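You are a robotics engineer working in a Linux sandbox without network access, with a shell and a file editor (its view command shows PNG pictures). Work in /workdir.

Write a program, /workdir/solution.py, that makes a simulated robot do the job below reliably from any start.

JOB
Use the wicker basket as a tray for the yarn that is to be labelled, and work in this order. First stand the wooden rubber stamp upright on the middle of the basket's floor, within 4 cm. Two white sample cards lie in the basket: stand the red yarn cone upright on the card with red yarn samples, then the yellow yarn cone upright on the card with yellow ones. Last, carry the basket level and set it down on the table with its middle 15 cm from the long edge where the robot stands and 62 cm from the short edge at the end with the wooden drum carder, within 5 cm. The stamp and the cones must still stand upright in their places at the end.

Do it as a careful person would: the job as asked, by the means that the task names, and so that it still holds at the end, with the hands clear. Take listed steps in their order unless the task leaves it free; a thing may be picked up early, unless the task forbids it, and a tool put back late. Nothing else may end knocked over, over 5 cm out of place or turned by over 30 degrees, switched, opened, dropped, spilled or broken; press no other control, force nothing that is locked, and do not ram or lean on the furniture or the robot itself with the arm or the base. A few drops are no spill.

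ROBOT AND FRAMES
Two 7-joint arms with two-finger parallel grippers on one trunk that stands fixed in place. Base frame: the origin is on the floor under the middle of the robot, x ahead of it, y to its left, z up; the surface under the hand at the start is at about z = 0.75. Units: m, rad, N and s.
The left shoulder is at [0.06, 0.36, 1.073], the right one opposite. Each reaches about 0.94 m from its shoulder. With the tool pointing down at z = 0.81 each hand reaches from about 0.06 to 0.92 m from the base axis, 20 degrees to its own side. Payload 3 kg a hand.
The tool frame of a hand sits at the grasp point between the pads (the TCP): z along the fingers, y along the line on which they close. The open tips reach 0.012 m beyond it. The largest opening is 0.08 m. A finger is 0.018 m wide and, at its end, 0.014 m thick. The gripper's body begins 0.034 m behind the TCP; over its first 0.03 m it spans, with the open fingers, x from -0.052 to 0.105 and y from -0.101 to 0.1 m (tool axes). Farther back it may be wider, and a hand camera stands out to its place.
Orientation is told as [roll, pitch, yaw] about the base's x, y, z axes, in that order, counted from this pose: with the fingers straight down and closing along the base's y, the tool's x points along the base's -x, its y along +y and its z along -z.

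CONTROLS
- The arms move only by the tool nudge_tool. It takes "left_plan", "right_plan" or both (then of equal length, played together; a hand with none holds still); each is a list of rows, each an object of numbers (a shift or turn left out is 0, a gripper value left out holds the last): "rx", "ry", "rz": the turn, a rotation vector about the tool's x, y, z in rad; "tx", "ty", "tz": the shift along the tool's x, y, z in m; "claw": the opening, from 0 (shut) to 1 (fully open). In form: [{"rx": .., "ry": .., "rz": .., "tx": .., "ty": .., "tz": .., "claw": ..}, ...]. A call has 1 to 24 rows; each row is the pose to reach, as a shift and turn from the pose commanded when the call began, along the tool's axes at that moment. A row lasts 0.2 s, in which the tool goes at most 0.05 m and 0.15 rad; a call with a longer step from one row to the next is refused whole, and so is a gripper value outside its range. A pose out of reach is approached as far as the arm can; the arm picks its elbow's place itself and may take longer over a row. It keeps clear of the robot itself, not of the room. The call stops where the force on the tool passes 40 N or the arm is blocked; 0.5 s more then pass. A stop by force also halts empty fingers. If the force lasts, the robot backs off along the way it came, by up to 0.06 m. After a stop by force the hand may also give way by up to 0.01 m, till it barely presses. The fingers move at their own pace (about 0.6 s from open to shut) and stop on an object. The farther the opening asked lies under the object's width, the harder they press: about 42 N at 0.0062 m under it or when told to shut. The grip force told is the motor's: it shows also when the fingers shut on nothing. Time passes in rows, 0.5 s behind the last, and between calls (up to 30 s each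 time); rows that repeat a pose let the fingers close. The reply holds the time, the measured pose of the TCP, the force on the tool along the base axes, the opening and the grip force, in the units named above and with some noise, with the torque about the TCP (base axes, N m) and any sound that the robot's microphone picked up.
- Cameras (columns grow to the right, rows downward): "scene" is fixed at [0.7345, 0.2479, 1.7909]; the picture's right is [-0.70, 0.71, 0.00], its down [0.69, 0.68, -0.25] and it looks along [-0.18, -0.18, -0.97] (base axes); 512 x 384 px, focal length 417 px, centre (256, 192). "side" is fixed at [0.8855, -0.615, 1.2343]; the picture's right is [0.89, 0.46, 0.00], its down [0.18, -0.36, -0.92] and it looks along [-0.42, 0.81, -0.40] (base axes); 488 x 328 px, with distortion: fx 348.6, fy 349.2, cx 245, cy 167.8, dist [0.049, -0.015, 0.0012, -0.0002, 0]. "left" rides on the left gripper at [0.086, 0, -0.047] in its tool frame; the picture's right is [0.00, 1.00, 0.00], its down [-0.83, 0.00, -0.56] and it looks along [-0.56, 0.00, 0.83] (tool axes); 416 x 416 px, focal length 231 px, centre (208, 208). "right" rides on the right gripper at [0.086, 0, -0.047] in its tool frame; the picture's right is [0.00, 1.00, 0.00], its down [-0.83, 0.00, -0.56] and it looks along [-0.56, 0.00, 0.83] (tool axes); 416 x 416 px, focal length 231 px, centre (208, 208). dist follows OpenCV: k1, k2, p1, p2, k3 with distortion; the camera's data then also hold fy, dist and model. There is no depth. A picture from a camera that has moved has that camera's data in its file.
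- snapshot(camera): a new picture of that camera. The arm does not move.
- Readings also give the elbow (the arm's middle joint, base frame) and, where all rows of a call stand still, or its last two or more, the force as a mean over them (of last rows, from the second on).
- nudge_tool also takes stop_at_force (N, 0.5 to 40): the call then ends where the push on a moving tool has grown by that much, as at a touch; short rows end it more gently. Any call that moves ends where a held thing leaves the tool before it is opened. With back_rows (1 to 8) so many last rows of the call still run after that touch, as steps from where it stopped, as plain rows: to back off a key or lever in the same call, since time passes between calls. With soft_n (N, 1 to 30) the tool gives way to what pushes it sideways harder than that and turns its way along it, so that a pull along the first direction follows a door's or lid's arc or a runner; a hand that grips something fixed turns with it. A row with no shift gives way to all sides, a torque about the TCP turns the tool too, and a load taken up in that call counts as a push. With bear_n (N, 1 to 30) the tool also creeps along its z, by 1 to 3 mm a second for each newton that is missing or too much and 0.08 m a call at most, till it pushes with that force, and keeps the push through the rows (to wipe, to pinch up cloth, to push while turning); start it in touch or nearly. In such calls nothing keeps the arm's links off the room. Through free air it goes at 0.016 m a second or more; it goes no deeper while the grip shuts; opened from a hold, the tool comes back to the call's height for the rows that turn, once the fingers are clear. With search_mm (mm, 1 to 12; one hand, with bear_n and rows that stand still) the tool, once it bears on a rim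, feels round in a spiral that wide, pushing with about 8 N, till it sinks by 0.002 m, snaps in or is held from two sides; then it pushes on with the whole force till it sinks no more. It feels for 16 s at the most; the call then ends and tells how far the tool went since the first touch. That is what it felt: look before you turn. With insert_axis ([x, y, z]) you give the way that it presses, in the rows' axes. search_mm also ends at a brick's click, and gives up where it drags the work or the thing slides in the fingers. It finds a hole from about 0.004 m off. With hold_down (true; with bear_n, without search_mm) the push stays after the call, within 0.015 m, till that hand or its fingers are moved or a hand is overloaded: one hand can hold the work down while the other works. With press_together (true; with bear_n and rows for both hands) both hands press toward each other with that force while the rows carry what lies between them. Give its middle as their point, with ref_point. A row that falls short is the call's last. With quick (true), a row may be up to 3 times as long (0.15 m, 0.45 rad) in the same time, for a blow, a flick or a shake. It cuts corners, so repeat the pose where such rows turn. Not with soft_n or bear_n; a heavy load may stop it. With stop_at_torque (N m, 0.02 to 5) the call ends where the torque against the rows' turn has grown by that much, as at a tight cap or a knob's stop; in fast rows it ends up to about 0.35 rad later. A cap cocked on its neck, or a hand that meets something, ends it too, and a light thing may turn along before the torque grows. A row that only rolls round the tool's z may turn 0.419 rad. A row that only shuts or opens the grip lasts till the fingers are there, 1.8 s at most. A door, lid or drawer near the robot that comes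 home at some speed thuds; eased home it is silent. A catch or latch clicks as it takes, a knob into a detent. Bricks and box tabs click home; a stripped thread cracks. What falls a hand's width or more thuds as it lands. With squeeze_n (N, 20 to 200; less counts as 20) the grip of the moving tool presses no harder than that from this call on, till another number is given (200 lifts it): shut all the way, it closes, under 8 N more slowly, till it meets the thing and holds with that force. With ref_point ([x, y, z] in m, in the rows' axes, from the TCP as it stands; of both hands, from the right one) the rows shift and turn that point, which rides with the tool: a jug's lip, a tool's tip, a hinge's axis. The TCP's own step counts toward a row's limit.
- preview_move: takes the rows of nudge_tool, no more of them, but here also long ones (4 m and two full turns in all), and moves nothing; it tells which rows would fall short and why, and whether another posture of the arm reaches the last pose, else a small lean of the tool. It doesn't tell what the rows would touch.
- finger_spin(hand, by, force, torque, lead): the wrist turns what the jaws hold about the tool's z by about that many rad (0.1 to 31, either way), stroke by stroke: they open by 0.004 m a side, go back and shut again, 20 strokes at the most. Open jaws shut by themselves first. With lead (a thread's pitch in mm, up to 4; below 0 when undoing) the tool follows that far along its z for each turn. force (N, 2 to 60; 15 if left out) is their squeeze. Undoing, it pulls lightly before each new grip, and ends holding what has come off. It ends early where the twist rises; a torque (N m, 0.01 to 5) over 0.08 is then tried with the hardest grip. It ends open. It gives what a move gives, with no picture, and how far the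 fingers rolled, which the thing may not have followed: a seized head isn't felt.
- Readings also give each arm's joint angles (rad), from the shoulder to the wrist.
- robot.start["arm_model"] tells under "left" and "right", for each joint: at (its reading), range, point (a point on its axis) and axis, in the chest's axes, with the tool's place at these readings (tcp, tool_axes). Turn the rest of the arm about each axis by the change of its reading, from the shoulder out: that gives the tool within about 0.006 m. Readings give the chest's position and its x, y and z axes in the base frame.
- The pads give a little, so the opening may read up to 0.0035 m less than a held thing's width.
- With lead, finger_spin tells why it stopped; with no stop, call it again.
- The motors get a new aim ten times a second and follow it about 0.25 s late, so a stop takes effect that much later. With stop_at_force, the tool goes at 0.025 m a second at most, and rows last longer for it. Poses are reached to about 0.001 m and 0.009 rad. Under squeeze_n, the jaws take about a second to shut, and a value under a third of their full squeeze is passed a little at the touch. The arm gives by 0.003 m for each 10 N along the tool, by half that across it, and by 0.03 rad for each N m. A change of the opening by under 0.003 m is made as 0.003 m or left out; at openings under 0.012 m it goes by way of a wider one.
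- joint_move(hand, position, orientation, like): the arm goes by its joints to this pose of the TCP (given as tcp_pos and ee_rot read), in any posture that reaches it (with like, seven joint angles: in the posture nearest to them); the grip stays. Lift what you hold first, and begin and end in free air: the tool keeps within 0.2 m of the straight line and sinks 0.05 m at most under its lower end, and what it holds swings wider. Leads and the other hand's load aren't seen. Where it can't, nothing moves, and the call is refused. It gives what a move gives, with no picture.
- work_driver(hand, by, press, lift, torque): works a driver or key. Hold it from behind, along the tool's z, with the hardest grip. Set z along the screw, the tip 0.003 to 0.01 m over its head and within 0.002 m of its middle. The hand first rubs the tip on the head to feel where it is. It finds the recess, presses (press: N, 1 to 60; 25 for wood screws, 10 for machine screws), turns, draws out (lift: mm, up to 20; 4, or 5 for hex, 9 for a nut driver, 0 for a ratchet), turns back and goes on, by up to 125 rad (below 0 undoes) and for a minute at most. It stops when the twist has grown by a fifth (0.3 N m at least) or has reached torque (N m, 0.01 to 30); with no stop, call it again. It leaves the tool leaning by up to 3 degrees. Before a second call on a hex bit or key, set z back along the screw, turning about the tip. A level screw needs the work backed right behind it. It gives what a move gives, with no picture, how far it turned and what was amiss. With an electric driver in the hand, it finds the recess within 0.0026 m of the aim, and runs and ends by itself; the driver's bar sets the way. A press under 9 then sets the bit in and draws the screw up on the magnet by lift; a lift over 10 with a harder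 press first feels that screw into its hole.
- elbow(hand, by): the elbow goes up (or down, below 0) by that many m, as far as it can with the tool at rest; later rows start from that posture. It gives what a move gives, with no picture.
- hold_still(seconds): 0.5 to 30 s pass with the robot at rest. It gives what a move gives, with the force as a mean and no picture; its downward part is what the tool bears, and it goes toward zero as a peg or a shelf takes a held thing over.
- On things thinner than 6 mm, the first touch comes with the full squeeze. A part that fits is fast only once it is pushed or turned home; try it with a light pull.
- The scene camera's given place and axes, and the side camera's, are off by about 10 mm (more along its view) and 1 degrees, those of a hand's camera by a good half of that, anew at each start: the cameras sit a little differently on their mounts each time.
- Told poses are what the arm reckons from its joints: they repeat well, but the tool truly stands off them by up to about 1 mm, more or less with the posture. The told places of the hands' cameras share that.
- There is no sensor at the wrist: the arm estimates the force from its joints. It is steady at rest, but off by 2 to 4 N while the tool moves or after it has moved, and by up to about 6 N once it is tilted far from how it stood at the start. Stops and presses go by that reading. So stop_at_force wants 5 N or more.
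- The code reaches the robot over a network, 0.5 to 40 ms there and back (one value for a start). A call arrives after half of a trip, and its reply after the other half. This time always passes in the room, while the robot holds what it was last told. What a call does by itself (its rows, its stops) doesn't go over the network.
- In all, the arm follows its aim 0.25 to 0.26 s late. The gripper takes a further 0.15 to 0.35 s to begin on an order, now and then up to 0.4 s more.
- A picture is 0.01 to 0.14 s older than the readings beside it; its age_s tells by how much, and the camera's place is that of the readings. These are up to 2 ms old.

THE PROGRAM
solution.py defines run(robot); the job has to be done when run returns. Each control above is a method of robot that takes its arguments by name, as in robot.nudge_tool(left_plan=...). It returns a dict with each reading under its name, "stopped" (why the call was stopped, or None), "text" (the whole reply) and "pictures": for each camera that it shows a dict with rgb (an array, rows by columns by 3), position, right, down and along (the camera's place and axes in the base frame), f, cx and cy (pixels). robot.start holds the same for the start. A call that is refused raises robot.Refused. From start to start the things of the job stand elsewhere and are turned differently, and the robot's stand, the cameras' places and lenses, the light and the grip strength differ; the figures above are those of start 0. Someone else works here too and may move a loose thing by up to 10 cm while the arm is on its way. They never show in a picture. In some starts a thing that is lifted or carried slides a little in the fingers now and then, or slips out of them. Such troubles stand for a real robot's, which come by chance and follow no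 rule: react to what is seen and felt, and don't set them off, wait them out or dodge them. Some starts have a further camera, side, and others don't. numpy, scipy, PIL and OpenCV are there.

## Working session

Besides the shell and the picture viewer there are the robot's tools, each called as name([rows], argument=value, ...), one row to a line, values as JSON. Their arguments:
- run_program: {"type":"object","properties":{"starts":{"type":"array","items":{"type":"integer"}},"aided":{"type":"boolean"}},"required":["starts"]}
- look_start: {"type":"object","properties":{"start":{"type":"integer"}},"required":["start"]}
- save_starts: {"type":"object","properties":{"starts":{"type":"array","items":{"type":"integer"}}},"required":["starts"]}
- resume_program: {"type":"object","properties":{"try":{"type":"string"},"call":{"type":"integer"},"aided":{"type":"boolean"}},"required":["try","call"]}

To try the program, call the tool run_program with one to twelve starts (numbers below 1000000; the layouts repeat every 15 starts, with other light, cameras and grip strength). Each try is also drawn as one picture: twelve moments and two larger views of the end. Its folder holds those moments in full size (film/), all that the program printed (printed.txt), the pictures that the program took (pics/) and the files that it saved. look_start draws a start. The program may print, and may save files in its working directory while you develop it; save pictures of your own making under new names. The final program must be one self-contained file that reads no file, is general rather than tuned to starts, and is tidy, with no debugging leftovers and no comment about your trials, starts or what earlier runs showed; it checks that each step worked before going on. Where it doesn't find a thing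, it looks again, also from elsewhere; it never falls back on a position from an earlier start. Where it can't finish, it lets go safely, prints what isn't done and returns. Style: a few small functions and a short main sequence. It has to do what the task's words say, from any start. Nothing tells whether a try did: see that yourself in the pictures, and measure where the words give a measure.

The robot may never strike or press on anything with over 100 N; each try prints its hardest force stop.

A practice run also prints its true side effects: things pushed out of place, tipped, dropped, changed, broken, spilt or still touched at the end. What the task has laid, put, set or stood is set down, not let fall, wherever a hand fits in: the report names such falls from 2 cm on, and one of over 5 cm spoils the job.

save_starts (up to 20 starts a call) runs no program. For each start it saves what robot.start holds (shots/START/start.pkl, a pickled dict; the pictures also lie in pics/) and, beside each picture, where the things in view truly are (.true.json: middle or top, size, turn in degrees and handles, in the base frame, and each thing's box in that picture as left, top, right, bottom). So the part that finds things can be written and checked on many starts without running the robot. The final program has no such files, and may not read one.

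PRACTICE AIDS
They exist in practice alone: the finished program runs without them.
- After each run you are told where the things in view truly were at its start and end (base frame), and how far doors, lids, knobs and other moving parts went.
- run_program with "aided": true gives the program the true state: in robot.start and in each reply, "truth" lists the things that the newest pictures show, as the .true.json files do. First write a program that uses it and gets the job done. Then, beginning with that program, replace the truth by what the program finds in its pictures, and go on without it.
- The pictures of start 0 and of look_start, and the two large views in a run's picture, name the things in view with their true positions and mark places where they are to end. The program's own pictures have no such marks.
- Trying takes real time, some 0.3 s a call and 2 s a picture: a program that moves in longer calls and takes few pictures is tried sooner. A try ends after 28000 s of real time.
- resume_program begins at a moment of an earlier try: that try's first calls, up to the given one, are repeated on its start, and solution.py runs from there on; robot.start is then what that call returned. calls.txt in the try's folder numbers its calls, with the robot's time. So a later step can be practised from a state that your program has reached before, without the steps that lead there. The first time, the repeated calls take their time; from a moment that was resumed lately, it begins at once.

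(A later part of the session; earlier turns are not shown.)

```bash
cd /workdir && ls && ls runs | tail -20 && cat src/a_head.py src/b_see.py
```

```text
D.pkl
aided1.py
aided2.py
aided3.py
base1.py
build.py
cache
chk.py
closes.pkl
data.py
e1.py
e2.py
e3.py
e4.py
e5.py
err.py
exp.py
film.py
find.py
lib0.py
lying_test.py
moved.py
pics
runs
see.py
shots
show.py
solution.py
src
start0
t_age.py
t_cal.py
t_card.py
t_close.py
t_cor.py
t_fing.py
t_hm.py
t_lev.py
t_lev2.py
t_list.py
t_mont.py
t_pl.py
t_plan.py
t_r.py
t_rel.py
t_see.py
t_see2.py
t_see3.py
t_stereo.py
t_v.py
tr.py
v
018_start107
019_start103
020_start103
021_start103
022_start103
023_start103
023_start118
023_start133
024_start5
025_start118
025_start133
026_start103
026_start108
026_start109
026_start110
026_start111
026_start112
026_start113
026_start114
027_start108
"""Load the wicker basket with the stamp and the two yarn cones, then carry it to its place.

The hand cameras find everything: pictures from a few nearby places give a height map, to
which the known shapes are fitted. Each round looks at the table, does the first step that
is still open and leaves it to the next look to confirm it.

A hand pose is [x, y, z, yaw, lean, roll]; a thing's pose is [x, y, z, yaw, tilt] of its
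foot; the basket's pose is [x, y, yaw], with yaw 0 when its long side lies along y.
"""
from collections import namedtuple
from itertools import product, takewhile

import cv2
import numpy as np
from scipy.ndimage import maximum_filter1d
from scipy.sparse.csgraph import dijkstra
from scipy.spatial.transform import Rotation

TABLE, FLOOR, RIM = 0.75, 0.758, 0.88       # heights: table top, basket floor, basket rim
HALF_RIM = np.array([0.118, 0.173])         # from the basket's middle to its rim's centre line
WALL_WIDTHS = (0.007, 0.022)                # openings that tell a sound grip on its wall
HALF_CARD = np.array([0.064, 0.038])
FROM_CORNER = np.array([0.15, 0.62])        # the basket's goal, from the corner by the carder

# outline: (height, radius) pairs; grip: height of the TCP over the foot; widths: the openings
# that tell a sound grip; leans: those of the hand, in degrees, at which the grip holds well;
# overshoot: how much too far off a slanting look places it; slack: how far off it may stand
Kind = namedtuple("Kind", "outline grip widths leans overshoot slack")
CONE = Kind(np.array([(0, .029), (.02, .036), (.128, .02), (.131, .013), (.15, .012)]),
            grip=0.122, widths=(0.032, 0.058), leans=range(-70, 71, 10), overshoot=0.0, slack=0.02)
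KNOB = Kind(np.array([(0, .035), (.024, .035), (.025, .01), (.048, .009), (.06, .015), (.078, .011)]),
            grip=0.048, widths=(0.009, 0.026), leans=[0], overshoot=0.002, slack=0.03)
STAMP, RED, YELLOW = "stamp", "red cone", "yellow cone"
KINDS = {STAMP: KNOB, RED: CONE, YELLOW: CONE}      # in the order of the job
LYING = np.radians(98)                              # tilt of a cone that lies on its side

SIDES = {"left": 1, "right": -1}
CELL, MAP_CORNER, MAP_SIZE = 0.003, np.array([0.3, -0.8]), (240, 540)

HOVER = 0.96                                # an empty hand clears everything at this height
REACH = 0.714                               # from shoulder to wrist
RELAY_COST = 1.0                            # of setting a thing down on the way

View = namedtuple("View", "matrix eye rgb")
Scene = namedtuple("Scene", "corner basket things")


class Stuck(Exception):
    """The job can't be taken any further."""


# ---------------------------------------------------------------- geometry

def wrap(angle):
    return (angle + np.pi) % (2 * np.pi) - np.pi


def turn(yaw, tilt=0.0):
    return Rotation.from_euler("ZY", [yaw, tilt]).as_matrix()


def grid(*axes):
    return np.stack(np.meshgrid(*axes, indexing="ij"), axis=-1)


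def span(low, high, step):
    return np.linspace(low, high, int(np.ceil((high - low) / step - 1e-6)) + 1)


def at_height(xy, z):
    return np.concatenate([xy, np.full(xy.shape[:-1] + (1,), z)], axis=-1)


def from_basket(basket, xy):
    return basket[:2] + xy @ turn(basket[2])[:2, :2].T


def to_basket(basket, xy):
    return (xy - basket[:2]) @ turn(basket[2])[:2, :2]


def outside_rim(basket, xy):
    """Signed distance from the centre line of the rim, a rectangle with round corners."""
    over = np.abs(to_basket(basket, xy)) - HALF_RIM + 0.02
    return np.linalg.norm(np.maximum(over, 0), axis=-1) + np.minimum(over.max(axis=-1), 0) - 0.02


def ground(basket, xy):
    return FLOOR if outside_rim(basket, xy) < 0 else TABLE


def outside_thing(kind, pose, points):
    """Signed distance of points from a thing, roughly."""
    local = (points - pose[:3]) @ turn(*pose[3:])
    z, radius = local[..., 2], np.linalg.norm(local[..., :2], axis=-1)
    return np.max([radius - np.interp(z, *kind.outline.T), z - kind.outline[-1, 0], -z], axis=0)


def solid(kind, step):
    """Points that fill a thing standing at the origin."""
    across = span(-0.036, 0.036, step)
    points = grid(across, across, span(0, kind.outline[-1, 0], step)).reshape(-1, 3)
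    return points[outside_thing(kind, np.zeros(5), points) <= 0]


# ---------------------------------------------------------------- seeing

def mount_offset(pictures):
    """How far a hand camera sits off its told place, from where it sees the open fingertips."""
    inner, end = np.array([0.04, 0.0456, 0.1021]), np.array([0.04, 0.0307, 0.0920])
    brightest = np.max([p["rgb"].max(axis=2) for p in pictures], axis=0)
    dark = cv2.morphologyEx(np.uint8(brightest[245:350] < 130), cv2.MORPH_OPEN, np.ones((7, 7)))
    tips = []
    for first, inner_side in ((70, 1), (246, 0)):
        blobs = cv2.connectedComponentsWithStats(dark[:, first:first + 100])[2][1:]
        if not len(blobs):
            return np.zeros(3)
        u, v, width = blobs[blobs[:, 4].argmax(), :3]
        tips.append((first + u + inner_side * width, 245 + v))
    f, (u, v) = pictures[0]["f"], np.mean(tips, axis=0) - [pictures[0]["cx"], pictures[0]["cy"]]
    depth = 2 * inner[0] * f / (tips[1][0] - tips[0][0])
    along = inner[2] - depth
    offset = np.array([-u / f * depth, end[1] - v / f * (end[2] - along), along])
    return offset if np.abs(offset).max() < 0.025 else np.zeros(3)


def as_view(picture, offset):
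    f, axes = picture["f"], np.array([picture[k] for k in ("right", "down", "along")])
    lens = np.array([[f, 0, picture["cx"] - 0.5], [0, f, picture["cy"] - 0.5], [0, 0, 1]])
    eye = picture["position"] + offset @ axes
    return View(lens @ np.c_[axes, -axes @ eye], eye, picture["rgb"])


def log_colours(view, points):
    """Logarithm of the RGB that a view shows at these points; nan outside the picture."""
    image = points @ view.matrix[:, :3].T + view.matrix[:, 3]
    pixels = np.atleast_3d(image[..., :2] / image[..., 2:]).reshape(len(points), -1, 2)
    rgb = cv2.remap(np.log(np.float32(view.rgb) + 8), np.float32(pixels), None,
                    cv2.INTER_LINEAR, borderValue=(np.nan,) * 3)
    return rgb.reshape(points.shape)


def point_cloud(views):
    """The last view's pixels at the level where the other views agree, scaled to fit the table."""
    def blur(image, sigma=1.8):
        return cv2.GaussianBlur(image, (0, 0), sigma)

    def onto(view, z):
        return np.c_[view.matrix[:, :2], view.matrix[:, 2:] @ [z, 1]]

    greys = [np.log(np.float32(view.rgb) + 12).mean(axis=2) for view in views]
    *others, own = [blur(grey, 0.7) - blur(grey, 2.5) for grey in greys]
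    levels, energy, match = TABLE + span(-0.021, 0.189, 0.003), blur(own * own) + 1e-4, []
    for z in levels:
        warped = [cv2.warpPerspective(other, onto(views[-1], z) @ np.linalg.inv(onto(view, z)),
                                      own.shape[::-1]) for other, view in zip(others, views)]
        alike = [2 * blur(w * own) / (blur(w * w) + energy) for w in warped]
        match.append((sum(alike) - np.min(alike, axis=0)) / (len(alike) - 1))
    level = np.uint8(np.argmax(match, axis=0))
    smooth = cv2.blur(np.float32(cv2.absdiff(cv2.medianBlur(level, 7), level) < 3), (5, 5))
    v, u = np.nonzero((np.max(match, axis=0) > 0.55) & (smooth > 0.7) & (level < len(levels) - 1))
    eye, rays = views[-1].eye, np.c_[u, v, np.ones(len(u))] @ np.linalg.inv(views[-1].matrix[:, :3]).T
    z = levels[level[v, u]]
    scale = (eye[2] - TABLE) / (eye[2] - np.percentile(np.r_[TABLE, z[z < TABLE + 0.025]], 40))
    points = eye + rays * (scale * (z - eye[2]) / rays[:, 2])[:, None]
    return points[rays[:, 2] < -0.4]


def cells(xy):
    index = np.clip(np.rint((xy - MAP_CORNER) / CELL).astype(int), 0, np.array(MAP_SIZE) - 1)
    return index[..., 0], index[..., 1]


def height_map(points):
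    """[x, y, z] of the highest point in each cell of the table; z is nan where there is none."""
    top = at_height(MAP_CORNER + CELL * grid(*map(np.arange, MAP_SIZE)), np.nan)
    np.fmax.at(top[..., 2], cells(points[:, :2]), points[:, 2])
    top[[0, -1], :, 2] = top[:, [0, -1], 2] = np.nan
    return top


def fit(top, surface, spots, yaws):
    """Score and [x, y, yaw] of the place where a shape's upper surface matches the map best."""
    weights = (surface[:, 2] - TABLE) ** 3

    def scores(spots, yaw):
        turned = surface @ turn(yaw).T
        gap = np.abs(top[..., 2][cells(spots[:, None] + turned[:, :2])] - turned[:, 2])
        return np.nan_to_num(np.exp(-(gap / 0.015) ** 2) - 0.5 * (gap > 0.03)) @ weights / weights.sum()

    if not len(spots):
        return 0.0, None
    coarse = np.array([scores(spots, yaw) for yaw in yaws])
    k, n = np.unravel_index(coarse.argmax(), coarse.shape)
    spots = spots[n] + grid(*[span(-0.012, 0.012, 0.002)] * 2).reshape(-1, 2)
    yaws = yaws[k] + span(-1, 1, 0.2) * np.ptp(yaws[:2])
    fine = np.array([scores(spots, yaw) for yaw in yaws])
    share = np.exp((fine - fine.max()) / 0.04)
    return fine.max(), np.r_[share.sum(axis=0) @ spots, share.sum(axis=1) @ yaws] / share.sum()


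def find_basket(top, least):
    """The pose at which the rim matches the map best, or None if it scores under `least`."""
    xy = grid(span(-0.13, 0.13, 0.007), span(-0.19, 0.19, 0.007))
    rim = at_height(xy[np.abs(outside_rim(np.zeros(3), xy)) < 0.008], RIM)
    spots = top[::4, ::4, :2].reshape(-1, 2)
    high = np.float32(np.abs(top[..., 2] - RIM) < 0.012)
    around = cv2.blur(high, (135, 135))[::4, ::4].ravel()
    score, basket = fit(top, rim[::3], spots[around > 0.7 * around.max()], span(-0.8, 0.8, 0.06))
    DBG.append(('basket',round(score,2)))
    return basket if score > least else None


def find_shape(top, basket, kind, tilt):
    """The best-matching pose of a shape with this tilt, or None."""
    points = solid(kind, 0.004) @ turn(0, tilt).T
    points = points[np.argsort(-points[:, 2])]
    surface = points[np.unique(np.rint(points[:, :2] / 0.004), axis=0, return_index=True)[1]]
    peak = surface[surface[:, 2] > points[0, 2] - 0.003].mean(axis=0) * [1, 1, 0]
    lift = -points[-1, 2]
    surface = surface - peak + [0, 0, TABLE + lift + 0.003]
    spots = top[::2, ::2][np.abs(top[::2, ::2, 2] - surface[:, 2].max()) < 0.015, :2]
    score, place = fit(top, surface, spots, span(-np.pi, np.pi, 0.25) if tilt else np.zeros(1))
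    DBG.append((('cone' if kind is CONE else 'knob')+('L' if tilt else ''),round(score,2)))
    if score < 0.3:
        return None
    xy = place[:2] - (turn(place[2]) @ peak)[:2]
    return np.r_[xy, ground(basket, xy) + lift, place[2], tilt]


def redness(tints):
    """Near 1 for red and near 0 for yellow, from samples of log(R / G) and log(G / B)."""
    red, yellow = np.nansum(tints, axis=0)
    return red / (red + yellow + 1e-9)


def yarn_redness(views, pose):
    yarn = solid(CONE, 0.005)
    yarn = yarn[(yarn[:, 2] > 0.07) & (yarn[:, 2] < 0.12)] * [0.8, 0.8, 1]
    nearest = min(views, key=lambda view: np.linalg.norm(view.eye - pose[:3]))
    return redness(-np.diff(log_colours(nearest, yarn @ turn(*pose[3:]).T + pose[:3])))


def wipe_basket(top, basket):
    top[np.abs(outside_rim(basket, top[..., :2]) + 0.004) < 0.022, 2] = np.nan


def wipe_thing(top, kind, pose):
    top[outside_thing(kind, pose, top) < 0.015, 2] = np.nan


def find_things(top, views, basket):
    """The poses of all three things by name, or None. What is found is wiped off the map."""
    wipe_basket(top, basket)
    cones = []
    for tilt in (0, 0, LYING, LYING):
        pose = find_shape(top, basket, CONE, tilt) if len(cones) < 2 else None
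        if pose is not None:
            cones.append(pose)
            wipe_thing(top, CONE, pose)
    stamp = find_shape(top, basket, KNOB, 0)
    if stamp is None or len(cones) < 2:
        return None
    yellow, red = sorted(cones, key=lambda pose: yarn_redness(views, pose))
    DBG.append(('hue',round(yarn_redness(views,yellow),2),round(yarn_redness(views,red),2)))
    return {STAMP: stamp, RED: red, YELLOW: yellow}


def find_cards(view, basket):
    """The middle of each cone's card in the basket's frame, or None."""
    xy = grid(span(-0.11, 0.11, 0.002), span(-0.16, 0.16, 0.002))
    rgb = log_colours(view, at_height(from_basket(basket, xy), FLOOR))
    white = np.nan_to_num(rgb[..., 2] - rgb[..., 0], nan=-1)
    white = cv2.threshold(cv2.normalize(white, None, 0, 255, cv2.NORM_MINMAX, cv2.CV_8U), 0, 1, cv2.THRESH_OTSU)[1]
    cover = cv2.blur(np.float32(white), tuple(np.int32(HALF_CARD[::-1] / 0.001)), borderType=cv2.BORDER_CONSTANT)
    cards = []
    for half in (xy[..., 1] < -0.04, xy[..., 1] > 0.04):
        middle = xy[half & (cover >= cover[half].max() - 0.01)].mean(axis=0)
        card = rgb[(np.abs(xy - middle) < HALF_CARD - 0.007).all(axis=-1)]
        tint = -np.diff(card - np.nanmedian(card, axis=0), axis=1)
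        samples = tint[tint.sum(axis=1) >= np.nanpercentile(tint.sum(axis=1), 90)]
        cards.append((redness(samples), cover[half].max(), middle))
    yellow, red = sorted(cards, key=lambda card: card[0])
    DBG.append(('cards',np.round([yellow[0],red[0],yellow[1],red[1]],2)))
    if min(red[1], yellow[1]) > 0.5 and red[0] - yellow[0] > 0.1:
        return {RED: red[2], YELLOW: yellow[2]}


def find_corner(view):
    """[x, y] of the table's near right corner, where reddish wood meets the floor, or None."""
    xs, ys = span(0.35, 0.8, 0.004), span(-1.15, -0.5, 0.004)
    rgb = log_colours(view, at_height(grid(xs, ys), TABLE))
    wood = rgb[..., 0] - rgb[..., 1]

    def edge(band, places):
        line = np.ma.median(np.ma.masked_invalid(band), axis=1).filled(np.nan)
        rise = np.nan_to_num(np.convolve(line, [1, 1, 1, 0, -1, -1, -1], "valid") / 3)
        return places[3 + rise.argmax()], rise.max()

    x, step_x = edge(wood[:, ys > -0.72], xs)
    y, step_y = edge(wood[(xs > x + 0.02) & (xs < x + 0.15)].T, ys)
    DBG.append(('corner',round(step_x,2),round(step_y,2)))
    return np.array([x, y]) if min(step_x, step_y) > 0.12 else None
```

```bash
cd /workdir && cat src/c_plan.py src/d_act.py src/z_dev.py; cat build.py; diff solution.py lying_test.py && echo same
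```

```text
# ---------------------------------------------------------------- planning

def box(*sides):
    return grid(*[span(low, high, 0.016) for low, high in sides]).reshape(-1, 3)


HAND = np.vstack([box((-.032, .032), (-.103, .103), (-.12, -.034)),      # in the tool's axes
                  box((-.054, .106), (-.02, .02), (-.075, -.032)),
                  box((-.009, .009), (.04, .055), (-.034, .012)),
                  box((-.009, .009), (-.055, -.04), (-.034, .012))])


def tool_axes(pose):
    return Rotation.from_euler("ZYX", pose[3:] * [1, -1, 1]).as_matrix() * [-1, 1, -1]


def with_z(pose, z):
    return np.r_[pose[:2], z, pose[3:]]


def hover(pose):
    return with_z(pose, HOVER - (HAND @ tool_axes(pose)[2]).min())


def shoulder(hand):
    return np.array([0.06, 0.36 * SIDES[hand], 1.073])


def wrist(hand, pose):
    along = tool_axes(pose)[:, 2]
    flange = pose[:3] - 0.207 * along
    outward = np.cross(np.cross(along, flange - shoulder(hand)), along)
    return flange - 0.088 * outward / np.linalg.norm(outward)


def reach(hand, *poses):
    return max(np.linalg.norm(wrist(hand, pose) - shoulder(hand)) for pose in poses)


def room(scene, points):
    """Distance of each point from the nearest of the basket's walls and the things."""
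    z, side = points[..., 2], outside_rim(scene.basket, points[..., :2])
    wall = np.max([side - 0.008, -side - np.interp(z, [FLOOR, RIM], [0.028, 0.008]), z - RIM], axis=0)
    return np.min([wall] + [outside_thing(KINDS[name], pose, points)
                            for name, pose in scene.things.items()], axis=0)


def rated_pose(scene, hand, point, yaw, lean):
    """The hand's pose with a cost for its strain and tightness; infinite where it won't do."""
    radial = np.arctan2(*(point - shoulder(hand))[1::-1])
    twist = wrap((yaw - radial) * SIDES[hand] + 0.8) - 0.8
    pose = np.r_[point, radial + twist * SIDES[hand], lean, 0]
    far = reach(hand, pose, with_z(pose, point[2] + 0.15))
    if far > REACH or not -3.32 < twist < 1.75:
        return np.inf, pose
    body, joint = point + HAND @ tool_axes(pose).T, wrist(hand, pose)
    arm = np.array([point - 0.17 * tool_axes(pose)[:, 2], joint, 0.8 * joint + 0.2 * shoulder(hand)])
    gap = min(room(scene, body).min(), room(scene, arm).min() - 0.06, body[:, 2].min() - TABLE + 0.005)
    cost = 0.1 * abs(twist) + 0.75 * abs(lean) + 40 * max(0, 0.025 - gap) + 30 * max(0, far - 0.69)
    return (cost if gap > 0.008 else np.inf), pose


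def grips(scene, kind, pose):
    """All rated grips on a thing, by hand and by the lean that they have once it is upright."""
    point, (yaw, tilt) = pose[:3] + kind.grip * turn(*pose[3:])[:, 2], pose[3:]
    found = {}
    for hand, lean in product(SIDES, np.radians(kind.leans)):
        turns = ([(yaw, lean - tilt), (yaw + np.pi, lean + tilt)] if tilt else
                 [(scene.basket[2] + angle, lean) for angle in np.radians(range(0, 360, 10))])
        rated = [rated_pose(scene, hand, point, *t) for t in turns if abs(t[1]) < 1.25]
        found[hand, lean] = [grip for grip in rated if grip[0] < np.inf]
    return found


def best_leg(picks, places):
    """Cost, hand, pick and place of the cheapest move that stays within reach on the way."""
    legs = [(cost_a + cost_b + 0.12 * abs(a[3] - b[3]), key[0], a, b)
            for key in picks for (cost_a, a), (cost_b, b) in product(picks[key], places[key])]
    for cost, hand, a, b in sorted(legs, key=lambda leg: leg[0]):
        if reach(hand, *np.linspace(a, b, 7) + [0, 0, 0.16, 0, 0, 0]) < REACH:
            return cost, hand, a, b
    return (np.inf,)


def plan_move(scene, kind, pose, target):
    """Hand, pick and place: to the target, or else to a free spot on the table on the way."""
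    picks, places = grips(scene, kind, pose), grips(scene, kind, np.r_[target, FLOOR, 0, 0])
    legs = [(np.inf,) if pose[4] else best_leg(picks, places)]
    spots = grid(scene.corner[0] + span(0.065, 0.185, 0.04), span(-0.3, 0.15, 0.025)).reshape(-1, 2)
    free = (room(scene, at_height(spots, TABLE + 0.02)) > 0.06) & (outside_rim(scene.basket, spots) > 0)
    for xy in spots[free] if legs[0][0] > RELAY_COST + 0.5 else []:
        stops = grips(scene, kind, np.r_[xy, TABLE, 0, 0])
        cost, *leg = best_leg(picks, stops)
        legs.append((cost + best_leg(stops, places)[0] + RELAY_COST, *leg))
    return min(legs, key=lambda leg: leg[0])[1:]


def floor_plan(scene, start, end):
    """Corners of a short way that keeps over the table and, where it can, off other things."""
    xy = MAP_CORNER + CELL * grid(*map(np.arange, MAP_SIZE))
    behind = xy[..., 0] - scene.corner[0]
    risk = (np.clip((0.05 - room(scene, at_height(xy, FLOOR + 0.02))) / 0.04, 0, 1)
            + 3 * np.clip((0.07 - behind) / 0.05, 0, 1) * (outside_rim(scene.basket, xy) > 0)
            + (xy[..., 0] > max(scene.corner[0] + 0.26, start[0] + 0.02, end[0] + 0.07)))
    low, high = np.minimum(start, end) - 0.09, np.maximum(start, end) + 0.09
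    nodes = np.vstack([start, end, grid(*map(span, low, high, (0.015, 0.04))).reshape(-1, 2)])
    steps = nodes[None] - nodes[:, None]
    mean_risk = np.mean([risk[cells(nodes[:, None] + t * steps)] for t in np.linspace(0, 1, 30)], axis=0)
    costs = np.linalg.norm(steps, axis=-1) * (1 + 6 * mean_risk) + 0.02
    onward, way = dijkstra(costs, indices=1, return_predecessors=True)[1], [0]
    while way[-1] != 1:
        way.append(onward[way[-1]])
    return nodes[way]


def along(corners, start, end):
    """Evenly spaced poses from `start` to `end` by way of these corners."""
    marks = np.r_[0, np.cumsum(np.linalg.norm(np.diff(corners, axis=0), axis=1) + 1e-6)]
    steps = np.linspace(0, marks[-1], int(marks[-1] / 0.04) + 3)
    way = np.linspace(start, end, len(steps))
    way[:, :2] = np.transpose([np.interp(steps, marks, column) for column in corners.T])
    return way


def carry_way(scene, hand, load, start, end):
    """Hand poses from over `start` to over `end`, no higher than hand and load need to be."""
    way = along(floor_plan(scene, start[:2], end[:2]), start, end)
    if reach(hand, *way + [0, 0, 0.16, 0, 0, 0]) > REACH:
        way = along(np.array([start[:2], end[:2]]), start, end)
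    for pose in way:
        body = np.vstack([HAND, load]) @ tool_axes(pose).T
        pose[2] = FLOOR + 0.05 - body[:, 2].min()
        while room(scene, pose[:3] + body - [0, 0, 0.015]).min() < 0.015:
            pose[2] += 0.005
    need = maximum_filter1d(way[:, 2], 3)
    way[:, 2] = np.minimum(np.maximum.accumulate(need), np.maximum.accumulate(need[::-1])[::-1])
    return way


def rim_grips(basket, end):
    """Poses of both hands on the short sides, in line with the middle and within reach."""
    def grip(hand, place, shift, lean):
        xy = from_basket(place, SIDES[hand] * np.array([shift, HALF_RIM[1]]))
        return np.r_[xy, RIM - 0.021 + 0.025 * lean, place[2], lean, -0.38 * SIDES[hand]]

    def cost(choice):
        shift, *leans = choice
        far = max(reach(hand, grip(hand, place, shift, lean) + [0, 0, 0.05, 0, 0, 0])
                  for hand, lean in zip(SIDES, leans) for place in (basket, end))
        return abs(shift) + np.sum(np.square(leans)) + 20 * max(0, far - 0.695)

    shift, *leans = min(product(span(-0.06, 0.06, 0.02), *[span(0, 0.5, 0.1)] * 2), key=cost)
    return {hand: grip(hand, basket, shift, lean) for hand, lean in zip(SIDES, leans)}


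# ---------------------------------------------------------------- the robot

class Arms:
    """Moves the hands through poses in the base frame and looks through their cameras."""

    def __init__(self, robot):
        self.robot, self.state = robot, robot.start
        self.yaws, self.offsets = dict.fromkeys(SIDES, 0.0), {}

    def pose(self, hand):
        roll, pitch, yaw = self.state[hand + "_ee_rot"]
        yaw = self.yaws[hand] + wrap(yaw - self.yaws[hand])
        return np.r_[self.state[hand + "_tcp_pos"], yaw, -pitch, roll]

    def holds(self, hand, widths):
        return widths[0] < self.state[hand + "_opening"] < widths[1]

    def lost(self):
        return "left the tool" in (self.state["stopped"] or "")

    def move(self, ways, step=0.045, claw=None, **options):
        """Play each hand's pose, or list of poses, together. True if they arrived."""
        def row(start, pose):
            axes = tool_axes(start)
            spin = Rotation.from_matrix(axes.T @ tool_axes(pose)).as_rotvec()
            values = np.r_[(pose - start)[:3] @ axes, spin].tolist()
            grip = {} if claw is None else {"claw": claw}
            return dict(zip(("tx", "ty", "tz", "rx", "ry", "rz"), values), **grip)

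        todo = list(np.stack([np.atleast_2d(way) for way in ways.values()], axis=1))
        while todo:
            poses = [np.array([self.pose(hand) for hand in ways])]
            while todo and len(poses) <= 20:
                gap = todo[0] - poses[-1]
                count = np.ceil(max(np.linalg.norm(gap[:, :3], axis=1).max() / step,
                                    np.abs(gap[:, 3:]).sum(axis=1).max() / 0.14, 1))
                poses.append(poses[-1] + gap / count)
                if count == 1:
                    todo.pop(0)
            plans = {hand + "_plan": [row(poses[0][i], pose[i]) for pose in poses[1:]]
                     for i, hand in enumerate(ways)}
            try:
                self.state = self.robot.nudge_tool(**plans, **options)
            except self.robot.Refused:
                return False
            self.yaws.update(zip(ways, (poses[0] + poses[-1])[:, 3] / 2))
            miss = np.abs(poses[-1] - [self.pose(hand) for hand in ways])
            if self.state["stopped"] or (miss > [0.015] * 3 + [0.1] * 3).any():
                return False
        return True

    def grip(self, hands, claw, **options):
        self.move({hand: self.pose(hand) for hand in hands}, claw=claw, **options)

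    def rise(self, hands, step=0.045):
        poses = {hand: self.pose(hand) for hand in hands}
        self.move({h: with_z(p, max(p[2], hover(p)[2])) for h, p in poses.items()}, step)

    def picture(self, hand):
        return self.robot.snapshot(camera=hand)["pictures"][hand]

    def view(self, hand, pose):
        self.move({hand: pose}, claw=1)
        return as_view(self.picture(hand), self.offsets.get(hand, np.zeros(3)))

    def scan(self, poses, spread):
        """A height map from five places around each hand's pose, and the middle views."""
        pictures = {hand: [] for hand in poses}
        for x, y in spread * np.array([(1, 0), (0, 1), (-1, 0), (0, -1), (0, 0)]):
            self.move({hand: pose + [x, y, 0, 0, 0, 0] for hand, pose in poses.items()}, claw=1)
            for hand in poses:
                pictures[hand].append(self.picture(hand))
        for hand in poses.keys() - self.offsets.keys():
            self.offsets[hand] = mount_offset(pictures[hand])
        views = [[as_view(p, self.offsets[hand]) for p in pictures[hand]] for hand in poses]
        return height_map(np.vstack([point_cloud(v) for v in views])), [v[-1] for v in views]


# ---------------------------------------------------------------- the steps

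def parked(hand):
    return np.array([0.45, 0.58 * SIDES[hand], 1.15, 0, 0, 0])


def look_for_corner(arms):
    """The corner of the table between the robot's edge and the drum carder's end, on its right."""
    for x, y in [(0.55, -0.65), (0.48, -0.78), (0.62, -0.72)]:
        corner = find_corner(arms.view("right", np.array([x, y, 1.15, 0, -0.2, 0])))
        if corner is not None:
            return corner
    raise Stuck("the corner of the table wasn't found")


def survey(arms, corner):
    """Where the basket and the three things are; looks from other places until all are seen."""
    arms.rise(SIDES)
    for x, left, right, z in [(0.63, 0.3, -0.17, 1.13), (0.66, 0.2, -0.3, 1.08),
                              (0.66, 0.42, -0.05, 1.08), (0.58, 0.12, -0.38, 1.13)]:
        top, views = arms.scan({hand: np.array([x, y, z, 0, -0.2, 0])
                                for hand, y in zip(SIDES, (left, right))}, 0.04)
        basket = find_basket(top, least=0.45)
        if basket is not None:
            strip = np.abs(top[..., 0] - corner[0] - 0.18) < 0.19
            top[~strip | (top[..., 1] < corner[1] + 0.25), 2] = np.nan
            things = find_things(top, views, basket)
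            if things:
                return Scene(corner, basket, things)
    raise Stuck("the basket, both cones and the upright stamp weren't all to be seen")


def look_for_cards(arms, basket):
    hand = "left" if basket[1] > 0 else "right"
    for x, y, z in [(0, 0, 0.99), (-0.02, 0.03, 1.03), (0.02, -0.03, 0.97)]:
        cards = find_cards(arms.view(hand, np.r_[basket[:2] + [x, y], z, basket[2], 0, 0]), basket)
        if cards:
            return cards
    raise Stuck("the two sample cards weren't told apart")


def let_go(arms, hands, claw):
    """Open the hands and lift them clear. They first part a little, bearing down, so nothing clings."""
    ajar = min(claw, (max(arms.state[hand + "_opening"] for hand in hands) + 0.009) / 0.08)
    arms.move({hand: arms.pose(hand) - [0, 0, 0.004, 0, 0, 0] for hand in hands}, claw=ajar)
    arms.grip(hands, claw)
    arms.rise(hands, step=0.03)


def pick_up(arms, scene, hand, kind, pose, pick):
    """Look at the thing from close by and take hold of it. Its pose as seen, or None."""
    lookout = hover(np.r_[pick[:4], np.clip(pick[4], -0.55, 0.35), 0])
    top = arms.scan({hand: lookout}, 0.02)[0]
    wipe_basket(top, scene.basket)
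    for name, other in scene.things.items():
        wipe_thing(top, KINDS[name], other)
    top[np.linalg.norm(top[..., :2] - pick[:2], axis=-1) > 0.06 + 0.05 * pose[4], 2] = np.nan
    seen = find_shape(top, scene.basket, kind, pose[4])
    if seen is None:
        return None
    seen[:3] -= kind.overshoot * turn(pick[3])[:, 0]
    aim = np.r_[seen[:3] + kind.grip * turn(*seen[3:])[:, 2], pick[3] + wrap(seen[3] - pose[3]), pick[4:]]
    if np.linalg.norm((aim - pick)[:3]) > 0.02 or abs(aim[3] - pick[3]) > 0.4:
        return None
    if not (arms.move({hand: hover(aim)}) and arms.move({hand: aim}, stop_at_force=10)):
        return None
    arms.grip([hand], 0, squeeze_n=40)
    if arms.holds(hand, kind.widths):
        return seen
    let_go(arms, [hand], 1)


def carry_and_set_down(arms, scene, hand, load, spot):
    """True if the held thing has come to stand at this hand pose."""
    way = carry_way(scene, hand, load, arms.pose(hand), spot)
    if arms.move({hand: np.vstack([way, with_z(spot, spot[2] + 0.035)])}):
        arms.move({hand: with_z(spot, spot[2] - 0.012)}, step=0.003, stop_at_force=6)
    return not arms.lost() and np.linalg.norm((arms.pose(hand) - spot)[:3]) < 0.03


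def move_thing(arms, scene, name, target):
    """Take a thing to its target, or one stage nearer. True if it was set down at the target."""
    kind, pose = KINDS[name], scene.things[name]
    scene = scene._replace(things={n: p for n, p in scene.things.items() if n != name})
    for leans in (kind.leans, (-5, 5), (-10, 10), (-20, 20)):
        plan = plan_move(scene, kind._replace(leans=leans), pose, target)
        if plan:
            break
    else:
        raise Stuck(f"no hand can take the {name} to its place")
    hand, pick, place = plan
    arms.move({other: parked(other) for other in SIDES if other != hand})
    pose = pick_up(arms, scene, hand, kind, pose, pick)
    if pose is None:
        return False
    pick = arms.pose(hand)
    load = (solid(kind, 0.008) @ turn(*pose[3:]).T + pose[:3] - pick[:3]) @ tool_axes(pick)
    arrived = carry_and_set_down(arms, scene, hand, load, place)
    if not (arrived or arms.lost() or carry_and_set_down(arms, scene, hand, load, pick) or arms.lost()):
        arms.move({hand: with_z(arms.pose(hand), pick[2] - 0.012)}, stop_at_force=6)
    let_go(arms, [hand], 0.8)
    return arrived and np.linalg.norm(place[:2] - target) < 0.01


def take_basket(arms, basket, end):
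    """Look at the basket from close by and grip both short sides. Its pose as seen, or None."""
    lookouts = {hand: np.r_[grip[:2] - [0.03, 0], 1.02, grip[3], 0, 0]
                for hand, grip in rim_grips(basket, end).items()}
    seen = find_basket(arms.scan(lookouts, 0.025)[0], least=0.3)
    if seen is None or np.linalg.norm(seen[:2] - basket[:2]) > 0.03:
        return None
    grips = rim_grips(seen, end)
    if not (arms.move({hand: [hover(grip), with_z(grip, RIM + 0.05)] for hand, grip in grips.items()}, claw=0.5)
            and arms.move(grips, stop_at_force=10)):
        return None
    arms.grip(SIDES, 0, squeeze_n=200)
    if all(arms.holds(hand, WALL_WIDTHS) for hand in SIDES):
        return seen
    let_go(arms, SIDES, 0.5)


def carry_basket(arms, basket, goal):
    """Carry the basket just over the table in short stages; set it down at the goal, or if it slides."""
    end = np.r_[goal, 0]
    basket = take_basket(arms, basket, end)
    if basket is None:
        return
    heights = {hand: arms.pose(hand)[2] for hand in SIDES}
    widths = {hand: arms.state[hand + "_opening"] + np.array([-0.0015, 0.008]) for hand in SIDES}
    squared = np.r_[end[0], 0.75 * basket[1] + 0.25 * end[1], 0]
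    for place in np.vstack([np.linspace(basket, squared, 4), np.linspace(squared, end, 9)[1:]]):
        poses = {hand: arms.pose(hand) for hand in SIDES}
        moved = arms.move({hand: np.r_[from_basket(place, to_basket(basket, pose[:2])), heights[hand] + 0.03,
                                       pose[3] + place[2] - basket[2], pose[4:]]
                           for hand, pose in poses.items()}, step=0.025)
        if not (moved and all(arms.holds(hand, widths[hand]) for hand in SIDES)):
            break
        basket = place
    for hands in (SIDES, ["left"], ["right"]):
        arms.move({hand: with_z(arms.pose(hand), heights[hand] - 0.005) for hand in hands}, stop_at_force=10)
    let_go(arms, SIDES, 0.5)


def stands_at(scene, name, target):
    pose = scene.things[name]
    return not pose[4] and np.linalg.norm(pose[:2] - target) < KINDS[name].slack


def run(robot):
    arms, placed = Arms(robot), []
    try:
        scene = survey(arms, look_for_corner(arms))
        goal = scene.corner + FROM_CORNER
        places = {STAMP: np.zeros(2), **look_for_cards(arms, scene.basket)}
        for _ in range(20):
            targets = {name: from_basket(scene.basket, places[name]) for name in KINDS}
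            placed = list(takewhile(lambda name: stands_at(scene, name, targets[name]), placed))
            if len(placed) < len(KINDS):
                name = list(KINDS)[len(placed)]
                if move_thing(arms, scene, name, targets[name]):
                    placed.append(name)
            elif np.linalg.norm(scene.basket[:2] - goal) > 0.025:
                carry_basket(arms, scene.basket, goal)
            else:
                print("Done: the loaded basket stands in its place.")
                return
            scene = survey(arms, scene.corner)
        raise Stuck("too many tries")
    except Stuck as why:
        todo = [f"the {name}" for name in KINDS if name not in placed] + ["the basket"]
        print(f"Stopped: {why}. Not put in place: {', '.join(todo)}.")


import pickle, sys, time
DBG=[]
_run=run
def _traced(name):
    f=globals()[name]
    def g(*a,**k):
        t=time.process_time(); r=f(*a,**k)
        if name in('survey',): show=(r.basket,r.things)
        elif name=='carry_way': show=(len(r),r[:,2].max())
        else: show=r
        print('>>',name,[x for x in a if isinstance(x,str)],show,' '.join(str(d).replace('np.float64','').replace('np.float32','') for d in DBG),'cpu %.1f'%(time.process_time()-t)); DBG.clear(); return r
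    globals()[name]=g
for _n in('survey','look_for_corner','look_for_cards','plan_move','pick_up','move_thing','carry_basket','carry_way','take_basket','mount_offset'): _traced(_n)
class _Spy:
    def __init__(s,robot): s.r=robot; s.start=robot.start; s.Refused=robot.Refused; s.log=[('start',robot.start)]; s.n=0
    def snapshot(s,camera):
        r=s.r.snapshot(camera=camera); s.log.append(('snap',r)); s.n+=1; return r
    def nudge_tool(s,**k):
        r=s.r.nudge_tool(**k); s.log.append(('move',r)); s.n+=1
        hs=[h for h in SIDES if h+'_plan' in k]
        if k[hs[0]+'_plan'][0].get('claw')!=1 or r['stopped']:
            print('   #%d %.1f rows %d'%(s.n,r['clock'],len(k[hs[0]+'_plan'])),{a:b for a,b in k.items() if 'plan' not in a} or '',[(h[0],r[h+'_tcp_pos'],r[h+'_contact_force'],r[h+'_opening']) for h in hs],(r['stopped'] or '')[:110],r.get('heard') or '')
        return r
    def __getattr__(s,n): return getattr(s.r,n)
def run(robot):
    spy=_Spy(robot); out=sys.stdout; sys.stdout=open('out.txt','w',buffering=1); np.set_printoptions(suppress=True,linewidth=250,precision=3)
    try: _run(spy)
    finally:
        sys.stdout=out; L=open('out.txt').read().splitlines(); print(L[-1],'| slips',sum('left the tool' in l for l in L),'| moves',sum('>> move_thing' in l for l in L),'carries',sum('>> carry_basket' in l for l in L))
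        pickle.dump(spy.log,open('log.pkl','wb'))
import glob,sys
s=''.join(open(f).read() for f in sorted(glob.glob('src/[a-d]_*.py')))
if 'dev' in sys.argv: s+=open('src/z_dev.py').read()
else: s=''.join(l for l in s.splitlines(True) if 'DBG' not in l)
open('solution.py','w').write(s); compile(s,'solution.py','exec'); print(len(s.splitlines()),'lines')
same
```

```bash
cd /workdir && for r in 009_start5 009_start6 009_start11 009_start12; do echo $r; tail -n 6 runs/$r/calls.txt | cut -c1-200; done; ls runs/027_start108; tail -5 runs/027_start108/out.txt; diff <(python3 - <<E
import glob
print(''.join(open(f).read() for f in sorted(glob.glob('src/[a-d]_*.py')))+open('src/z_dev.py').read())
E
) solution.py
```

```text
009_start5
90 102.7 s nudge_tool
91 102.8 s snapshot
92 102.8 s snapshot
93 104.4 s nudge_tool
94 104.4 s snapshot
95 104.4 s snapshot
009_start6
90 94.5 s nudge_tool
91 94.5 s snapshot
92 94.6 s snapshot
93 96.1 s nudge_tool
94 96.1 s snapshot
95 96.1 s snapshot
009_start11
111 130.2 s nudge_tool
112 130.2 s snapshot
113 130.3 s snapshot
114 131.8 s nudge_tool
115 131.8 s snapshot
116 131.8 s snapshot
009_start12
111 132.3 s nudge_tool
112 132.3 s snapshot
113 132.3 s snapshot
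114 133.9 s nudge_tool
115 133.9 s snapshot
116 133.9 s snapshot
calls.txt
film
film.png
printed.txt
solution.py
688c688
<     arms, placed = Arms(robot), []
---
>     arms, placed = Arms(robot), [STAMP, RED]
692c692
<         places = {STAMP: np.zeros(2), **look_for_cards(arms, scene.basket)}
---
>         places = {STAMP: np.zeros(2), RED: np.array([0, .095]) * np.sign(to_basket(scene.basket, scene.things[RED][:2])[1]), YELLOW: np.array([0, -.095]) * np.sign(to_basket(scene.basket, scene.things[RED][:2])[1])}
742d741
< tail: cannot open 'runs/027_start108/out.txt' for reading: No such file or directory
```

resume_program(try="009_start5", call=93, aided=true)

```text
start 5: the program ran to its end; ended at 625 s after 417 calls; force stops 0; side effects: none; picture: runs/028_start5/film.png
truly, at the start (base frame, m): rubber stamp middle [0.71, -0.282, 0.789], turned 106.0 degrees; wicker basket middle [0.693, 0.109, 0.815], turned 100.0 degrees; red yarn cone middle [0.742, -0.167, 0.825], turned -83.0 degrees; red yarn sample card middle [0.676, 0.203, 0.759], turned 10.0 degrees; yellow yarn cone middle [0.618, -0.194, 0.825], turned 84.0 degrees; yellow yarn sample card middle [0.71, 0.015, 0.759], turned 10.0 degrees; pine table front strip top [0.67, 0.05, 0.75], turned -90.0 degrees
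truly, at the end (base frame, m): rubber stamp middle [0.682, -0.294, 0.797], turned 144.0 degrees; wicker basket middle [0.683, -0.293, 0.815], turned 90.0 degrees; red yarn cone middle [0.684, -0.199, 0.833], turned -77.0 degrees; red yarn sample card middle [0.684, -0.198, 0.759], turned 0.0 degrees; yellow yarn cone middle [0.681, -0.387, 0.833], turned 130.0 degrees; yellow yarn sample card middle [0.684, -0.387, 0.759], turned 0.0 degrees; pine table front strip top [0.67, 0.05, 0.75], turned -90.0 degrees; wide shed stick middle [0.845, -0.335, 0.754], turned -90.0 degrees; sanding block middle [0.94, -0.27, 0.765], turned -86.0 degrees; warp beam middle [0.933, 0.112, 0.764], turned to -0.0 degrees (shut 0.0, open -14.0); waxing sponge middle [0.94, -0.42, 0.764]; roll of raw wool middle [0.845, -0.55, 0.76], turned -98.0 degrees
truly, parts that move: warp beam turns from 0 (shut) to -14 (open) degrees: -0 at the start, -0 to -0 on the way, -0 at the end; row counter count key slides from 0 (shut) to 2 (open) mm: -0 at the start, -0 to -0 on the way, -0 at the end; warp beam wing nut turns from 0 (shut) to 180 (open) degrees: 0 at the start, 0 to 0 on the way, 0 at the end; row counter reset key slides from 0 (shut) to 2 (open) mm: -0 at the start, -0 to -0 on the way, -0 at the end
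Done: the loaded basket stands in its place. | slips 1 | moves 7 carries 1
```

resume_program(try="009_start6", call=93, aided=true)

```text
start 6: the program ran to its end; ended at 278 s after 142 calls; force stops 0; side effects: none; picture: runs/029_start6/film.png
truly, at the start (base frame, m): rubber stamp middle [0.647, -0.157, 0.789], turned 147.0 degrees; wicker basket middle [0.602, 0.307, 0.815], turned 87.0 degrees; red yarn cone middle [0.735, -0.011, 0.825], turned -157.0 degrees; red yarn sample card middle [0.606, 0.402, 0.759], turned -3.0 degrees; yellow yarn cone middle [0.616, -0.036, 0.825], turned -135.0 degrees; yellow yarn sample card middle [0.598, 0.212, 0.759], turned -3.0 degrees; pine table front strip top [0.62, 0.15, 0.75], turned -90.0 degrees; wide shed stick middle [0.795, -0.235, 0.754], turned -90.0 degrees; sanding block middle [0.89, -0.17, 0.765], turned -86.0 degrees
truly, at the end (base frame, m): rubber stamp middle [0.644, -0.175, 0.797], turned 135.0 degrees; wicker basket middle [0.644, -0.176, 0.815], turned 90.0 degrees; red yarn cone middle [0.644, -0.078, 0.833], turned -62.0 degrees; red yarn sample card middle [0.644, -0.079, 0.759], turned 0.0 degrees; yellow yarn cone middle [0.641, -0.272, 0.833], turned -97.0 degrees; yellow yarn sample card middle [0.644, -0.27, 0.759], turned 0.0 degrees; pine table front strip top [0.62, 0.15, 0.75], turned -90.0 degrees; wide shed stick middle [0.795, -0.235, 0.754], turned -90.0 degrees; sanding block middle [0.89, -0.17, 0.765], turned -86.0 degrees
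truly, parts that move: warp beam turns from 0 (shut) to -14 (open) degrees: -0 at the start, -0 to -0 on the way, -0 at the end; row counter count key slides from 0 (shut) to 2 (open) mm: -0 at the start, -0 to -0 on the way, -0 at the end; row counter reset key slides from 0 (shut) to 2 (open) mm: -0 at the start, -0 to -0 on the way, -0 at the end; warp beam wing nut turns from 0 (shut) to 180 (open) degrees: 0 at the start, 0 to 0 on the way, 0 at the end
Done: the loaded basket stands in its place. | slips 0 | moves 2 carries 1
```

resume_program(try="009_start11", call=114, aided=true)

```text
start 11: the program ran to its end; ended at 308 s after 141 calls; force stops 0; side effects: none; picture: runs/030_start11/film.png
truly, at the start (base frame, m): rubber stamp middle [0.61, -0.332, 0.789], turned 87.0 degrees; wicker basket middle [0.679, 0.304, 0.815], turned 91.0 degrees; red yarn cone middle [0.735, -0.102, 0.825], turned -73.0 degrees; red yarn sample card middle [0.678, 0.399, 0.759], turned 1.0 degrees; yellow yarn cone middle [0.581, -0.19, 0.825], turned -155.0 degrees; yellow yarn sample card middle [0.68, 0.209, 0.759], turned 1.0 degrees; pine table front strip top [0.67, 0.05, 0.75], turned -90.0 degrees
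truly, at the end (base frame, m): rubber stamp middle [0.69, -0.279, 0.797], turned -130.0 degrees; wicker basket middle [0.691, -0.279, 0.815], turned 90.0 degrees; red yarn cone middle [0.692, -0.185, 0.833], turned 14.0 degrees; red yarn sample card middle [0.692, -0.185, 0.759], turned 0.0 degrees; yellow yarn cone middle [0.692, -0.376, 0.833], turned -127.0 degrees; yellow yarn sample card middle [0.69, -0.375, 0.759], turned 0.0 degrees; pine table front strip top [0.67, 0.05, 0.75], turned -90.0 degrees
truly, parts that move: warp beam turns from 0 (shut) to -14 (open) degrees: -0 at the start, -0 to -0 on the way, -0 at the end; warp beam wing nut turns from 0 (shut) to 180 (open) degrees: 0 at the start, 0 to 0 on the way, 0 at the end; row counter count key slides from 0 (shut) to 2 (open) mm: -0 at the start, -0 to -0 on the way, -0 at the end; row counter reset key slides from 0 (shut) to 2 (open) mm: -0 at the start, -0 to -0 on the way, -0 at the end
Done: the loaded basket stands in its place. | slips 0 | moves 2 carries 1
```

resume_program(try="009_start12", call=114, aided=true)

```text
start 12: the program ran to its end; ended at 354 s after 200 calls; force stops 0; side effects: none; picture: runs/031_start12/film.png
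truly, at the start (base frame, m): rubber stamp middle [0.727, -0.18, 0.789], turned -4.0 degrees; wicker basket middle [0.656, 0.383, 0.815], turned 96.0 degrees; red yarn cone middle [0.759, 0.062, 0.825], turned -74.0 degrees; red yarn sample card middle [0.645, 0.477, 0.759], turned 6.0 degrees; yellow yarn cone middle [0.645, -0.012, 0.825], turned 31.0 degrees; yellow yarn sample card middle [0.667, 0.289, 0.759], turned 6.0 degrees; pine table front strip top [0.67, 0.1, 0.75], turned -90.0 degrees
truly, at the end (base frame, m): rubber stamp middle [0.68, -0.242, 0.797], turned -1.0 degrees; wicker basket middle [0.684, -0.239, 0.815], turned 90.0 degrees; red yarn cone middle [0.685, -0.144, 0.833], turned 4.0 degrees; red yarn sample card middle [0.684, -0.144, 0.759], turned 0.0 degrees; yellow yarn cone middle [0.684, -0.333, 0.833], turned 51.0 degrees; yellow yarn sample card middle [0.684, -0.332, 0.759], turned -1.0 degrees; pine table front strip top [0.67, 0.1, 0.75], turned -90.0 degrees; wide shed stick middle [0.845, -0.285, 0.754], turned -90.0 degrees
truly, parts that move: warp beam turns from 0 (shut) to -14 (open) degrees: -0 at the start, -0 to -0 on the way, -0 at the end; row counter reset key slides from 0 (shut) to 2 (open) mm: -0 at the start, -0 to -0 on the way, -0 at the end; row counter count key slides from 0 (shut) to 2 (open) mm: -0 at the start, -0 to -0 on the way, -0 at the end; warp beam wing nut turns from 0 (shut) to 180 (open) degrees: 0 at the start, 0 to 0 on the way, 0 at the end
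Done: the loaded basket stands in its place. | slips 0 | moves 2 carries 1
```

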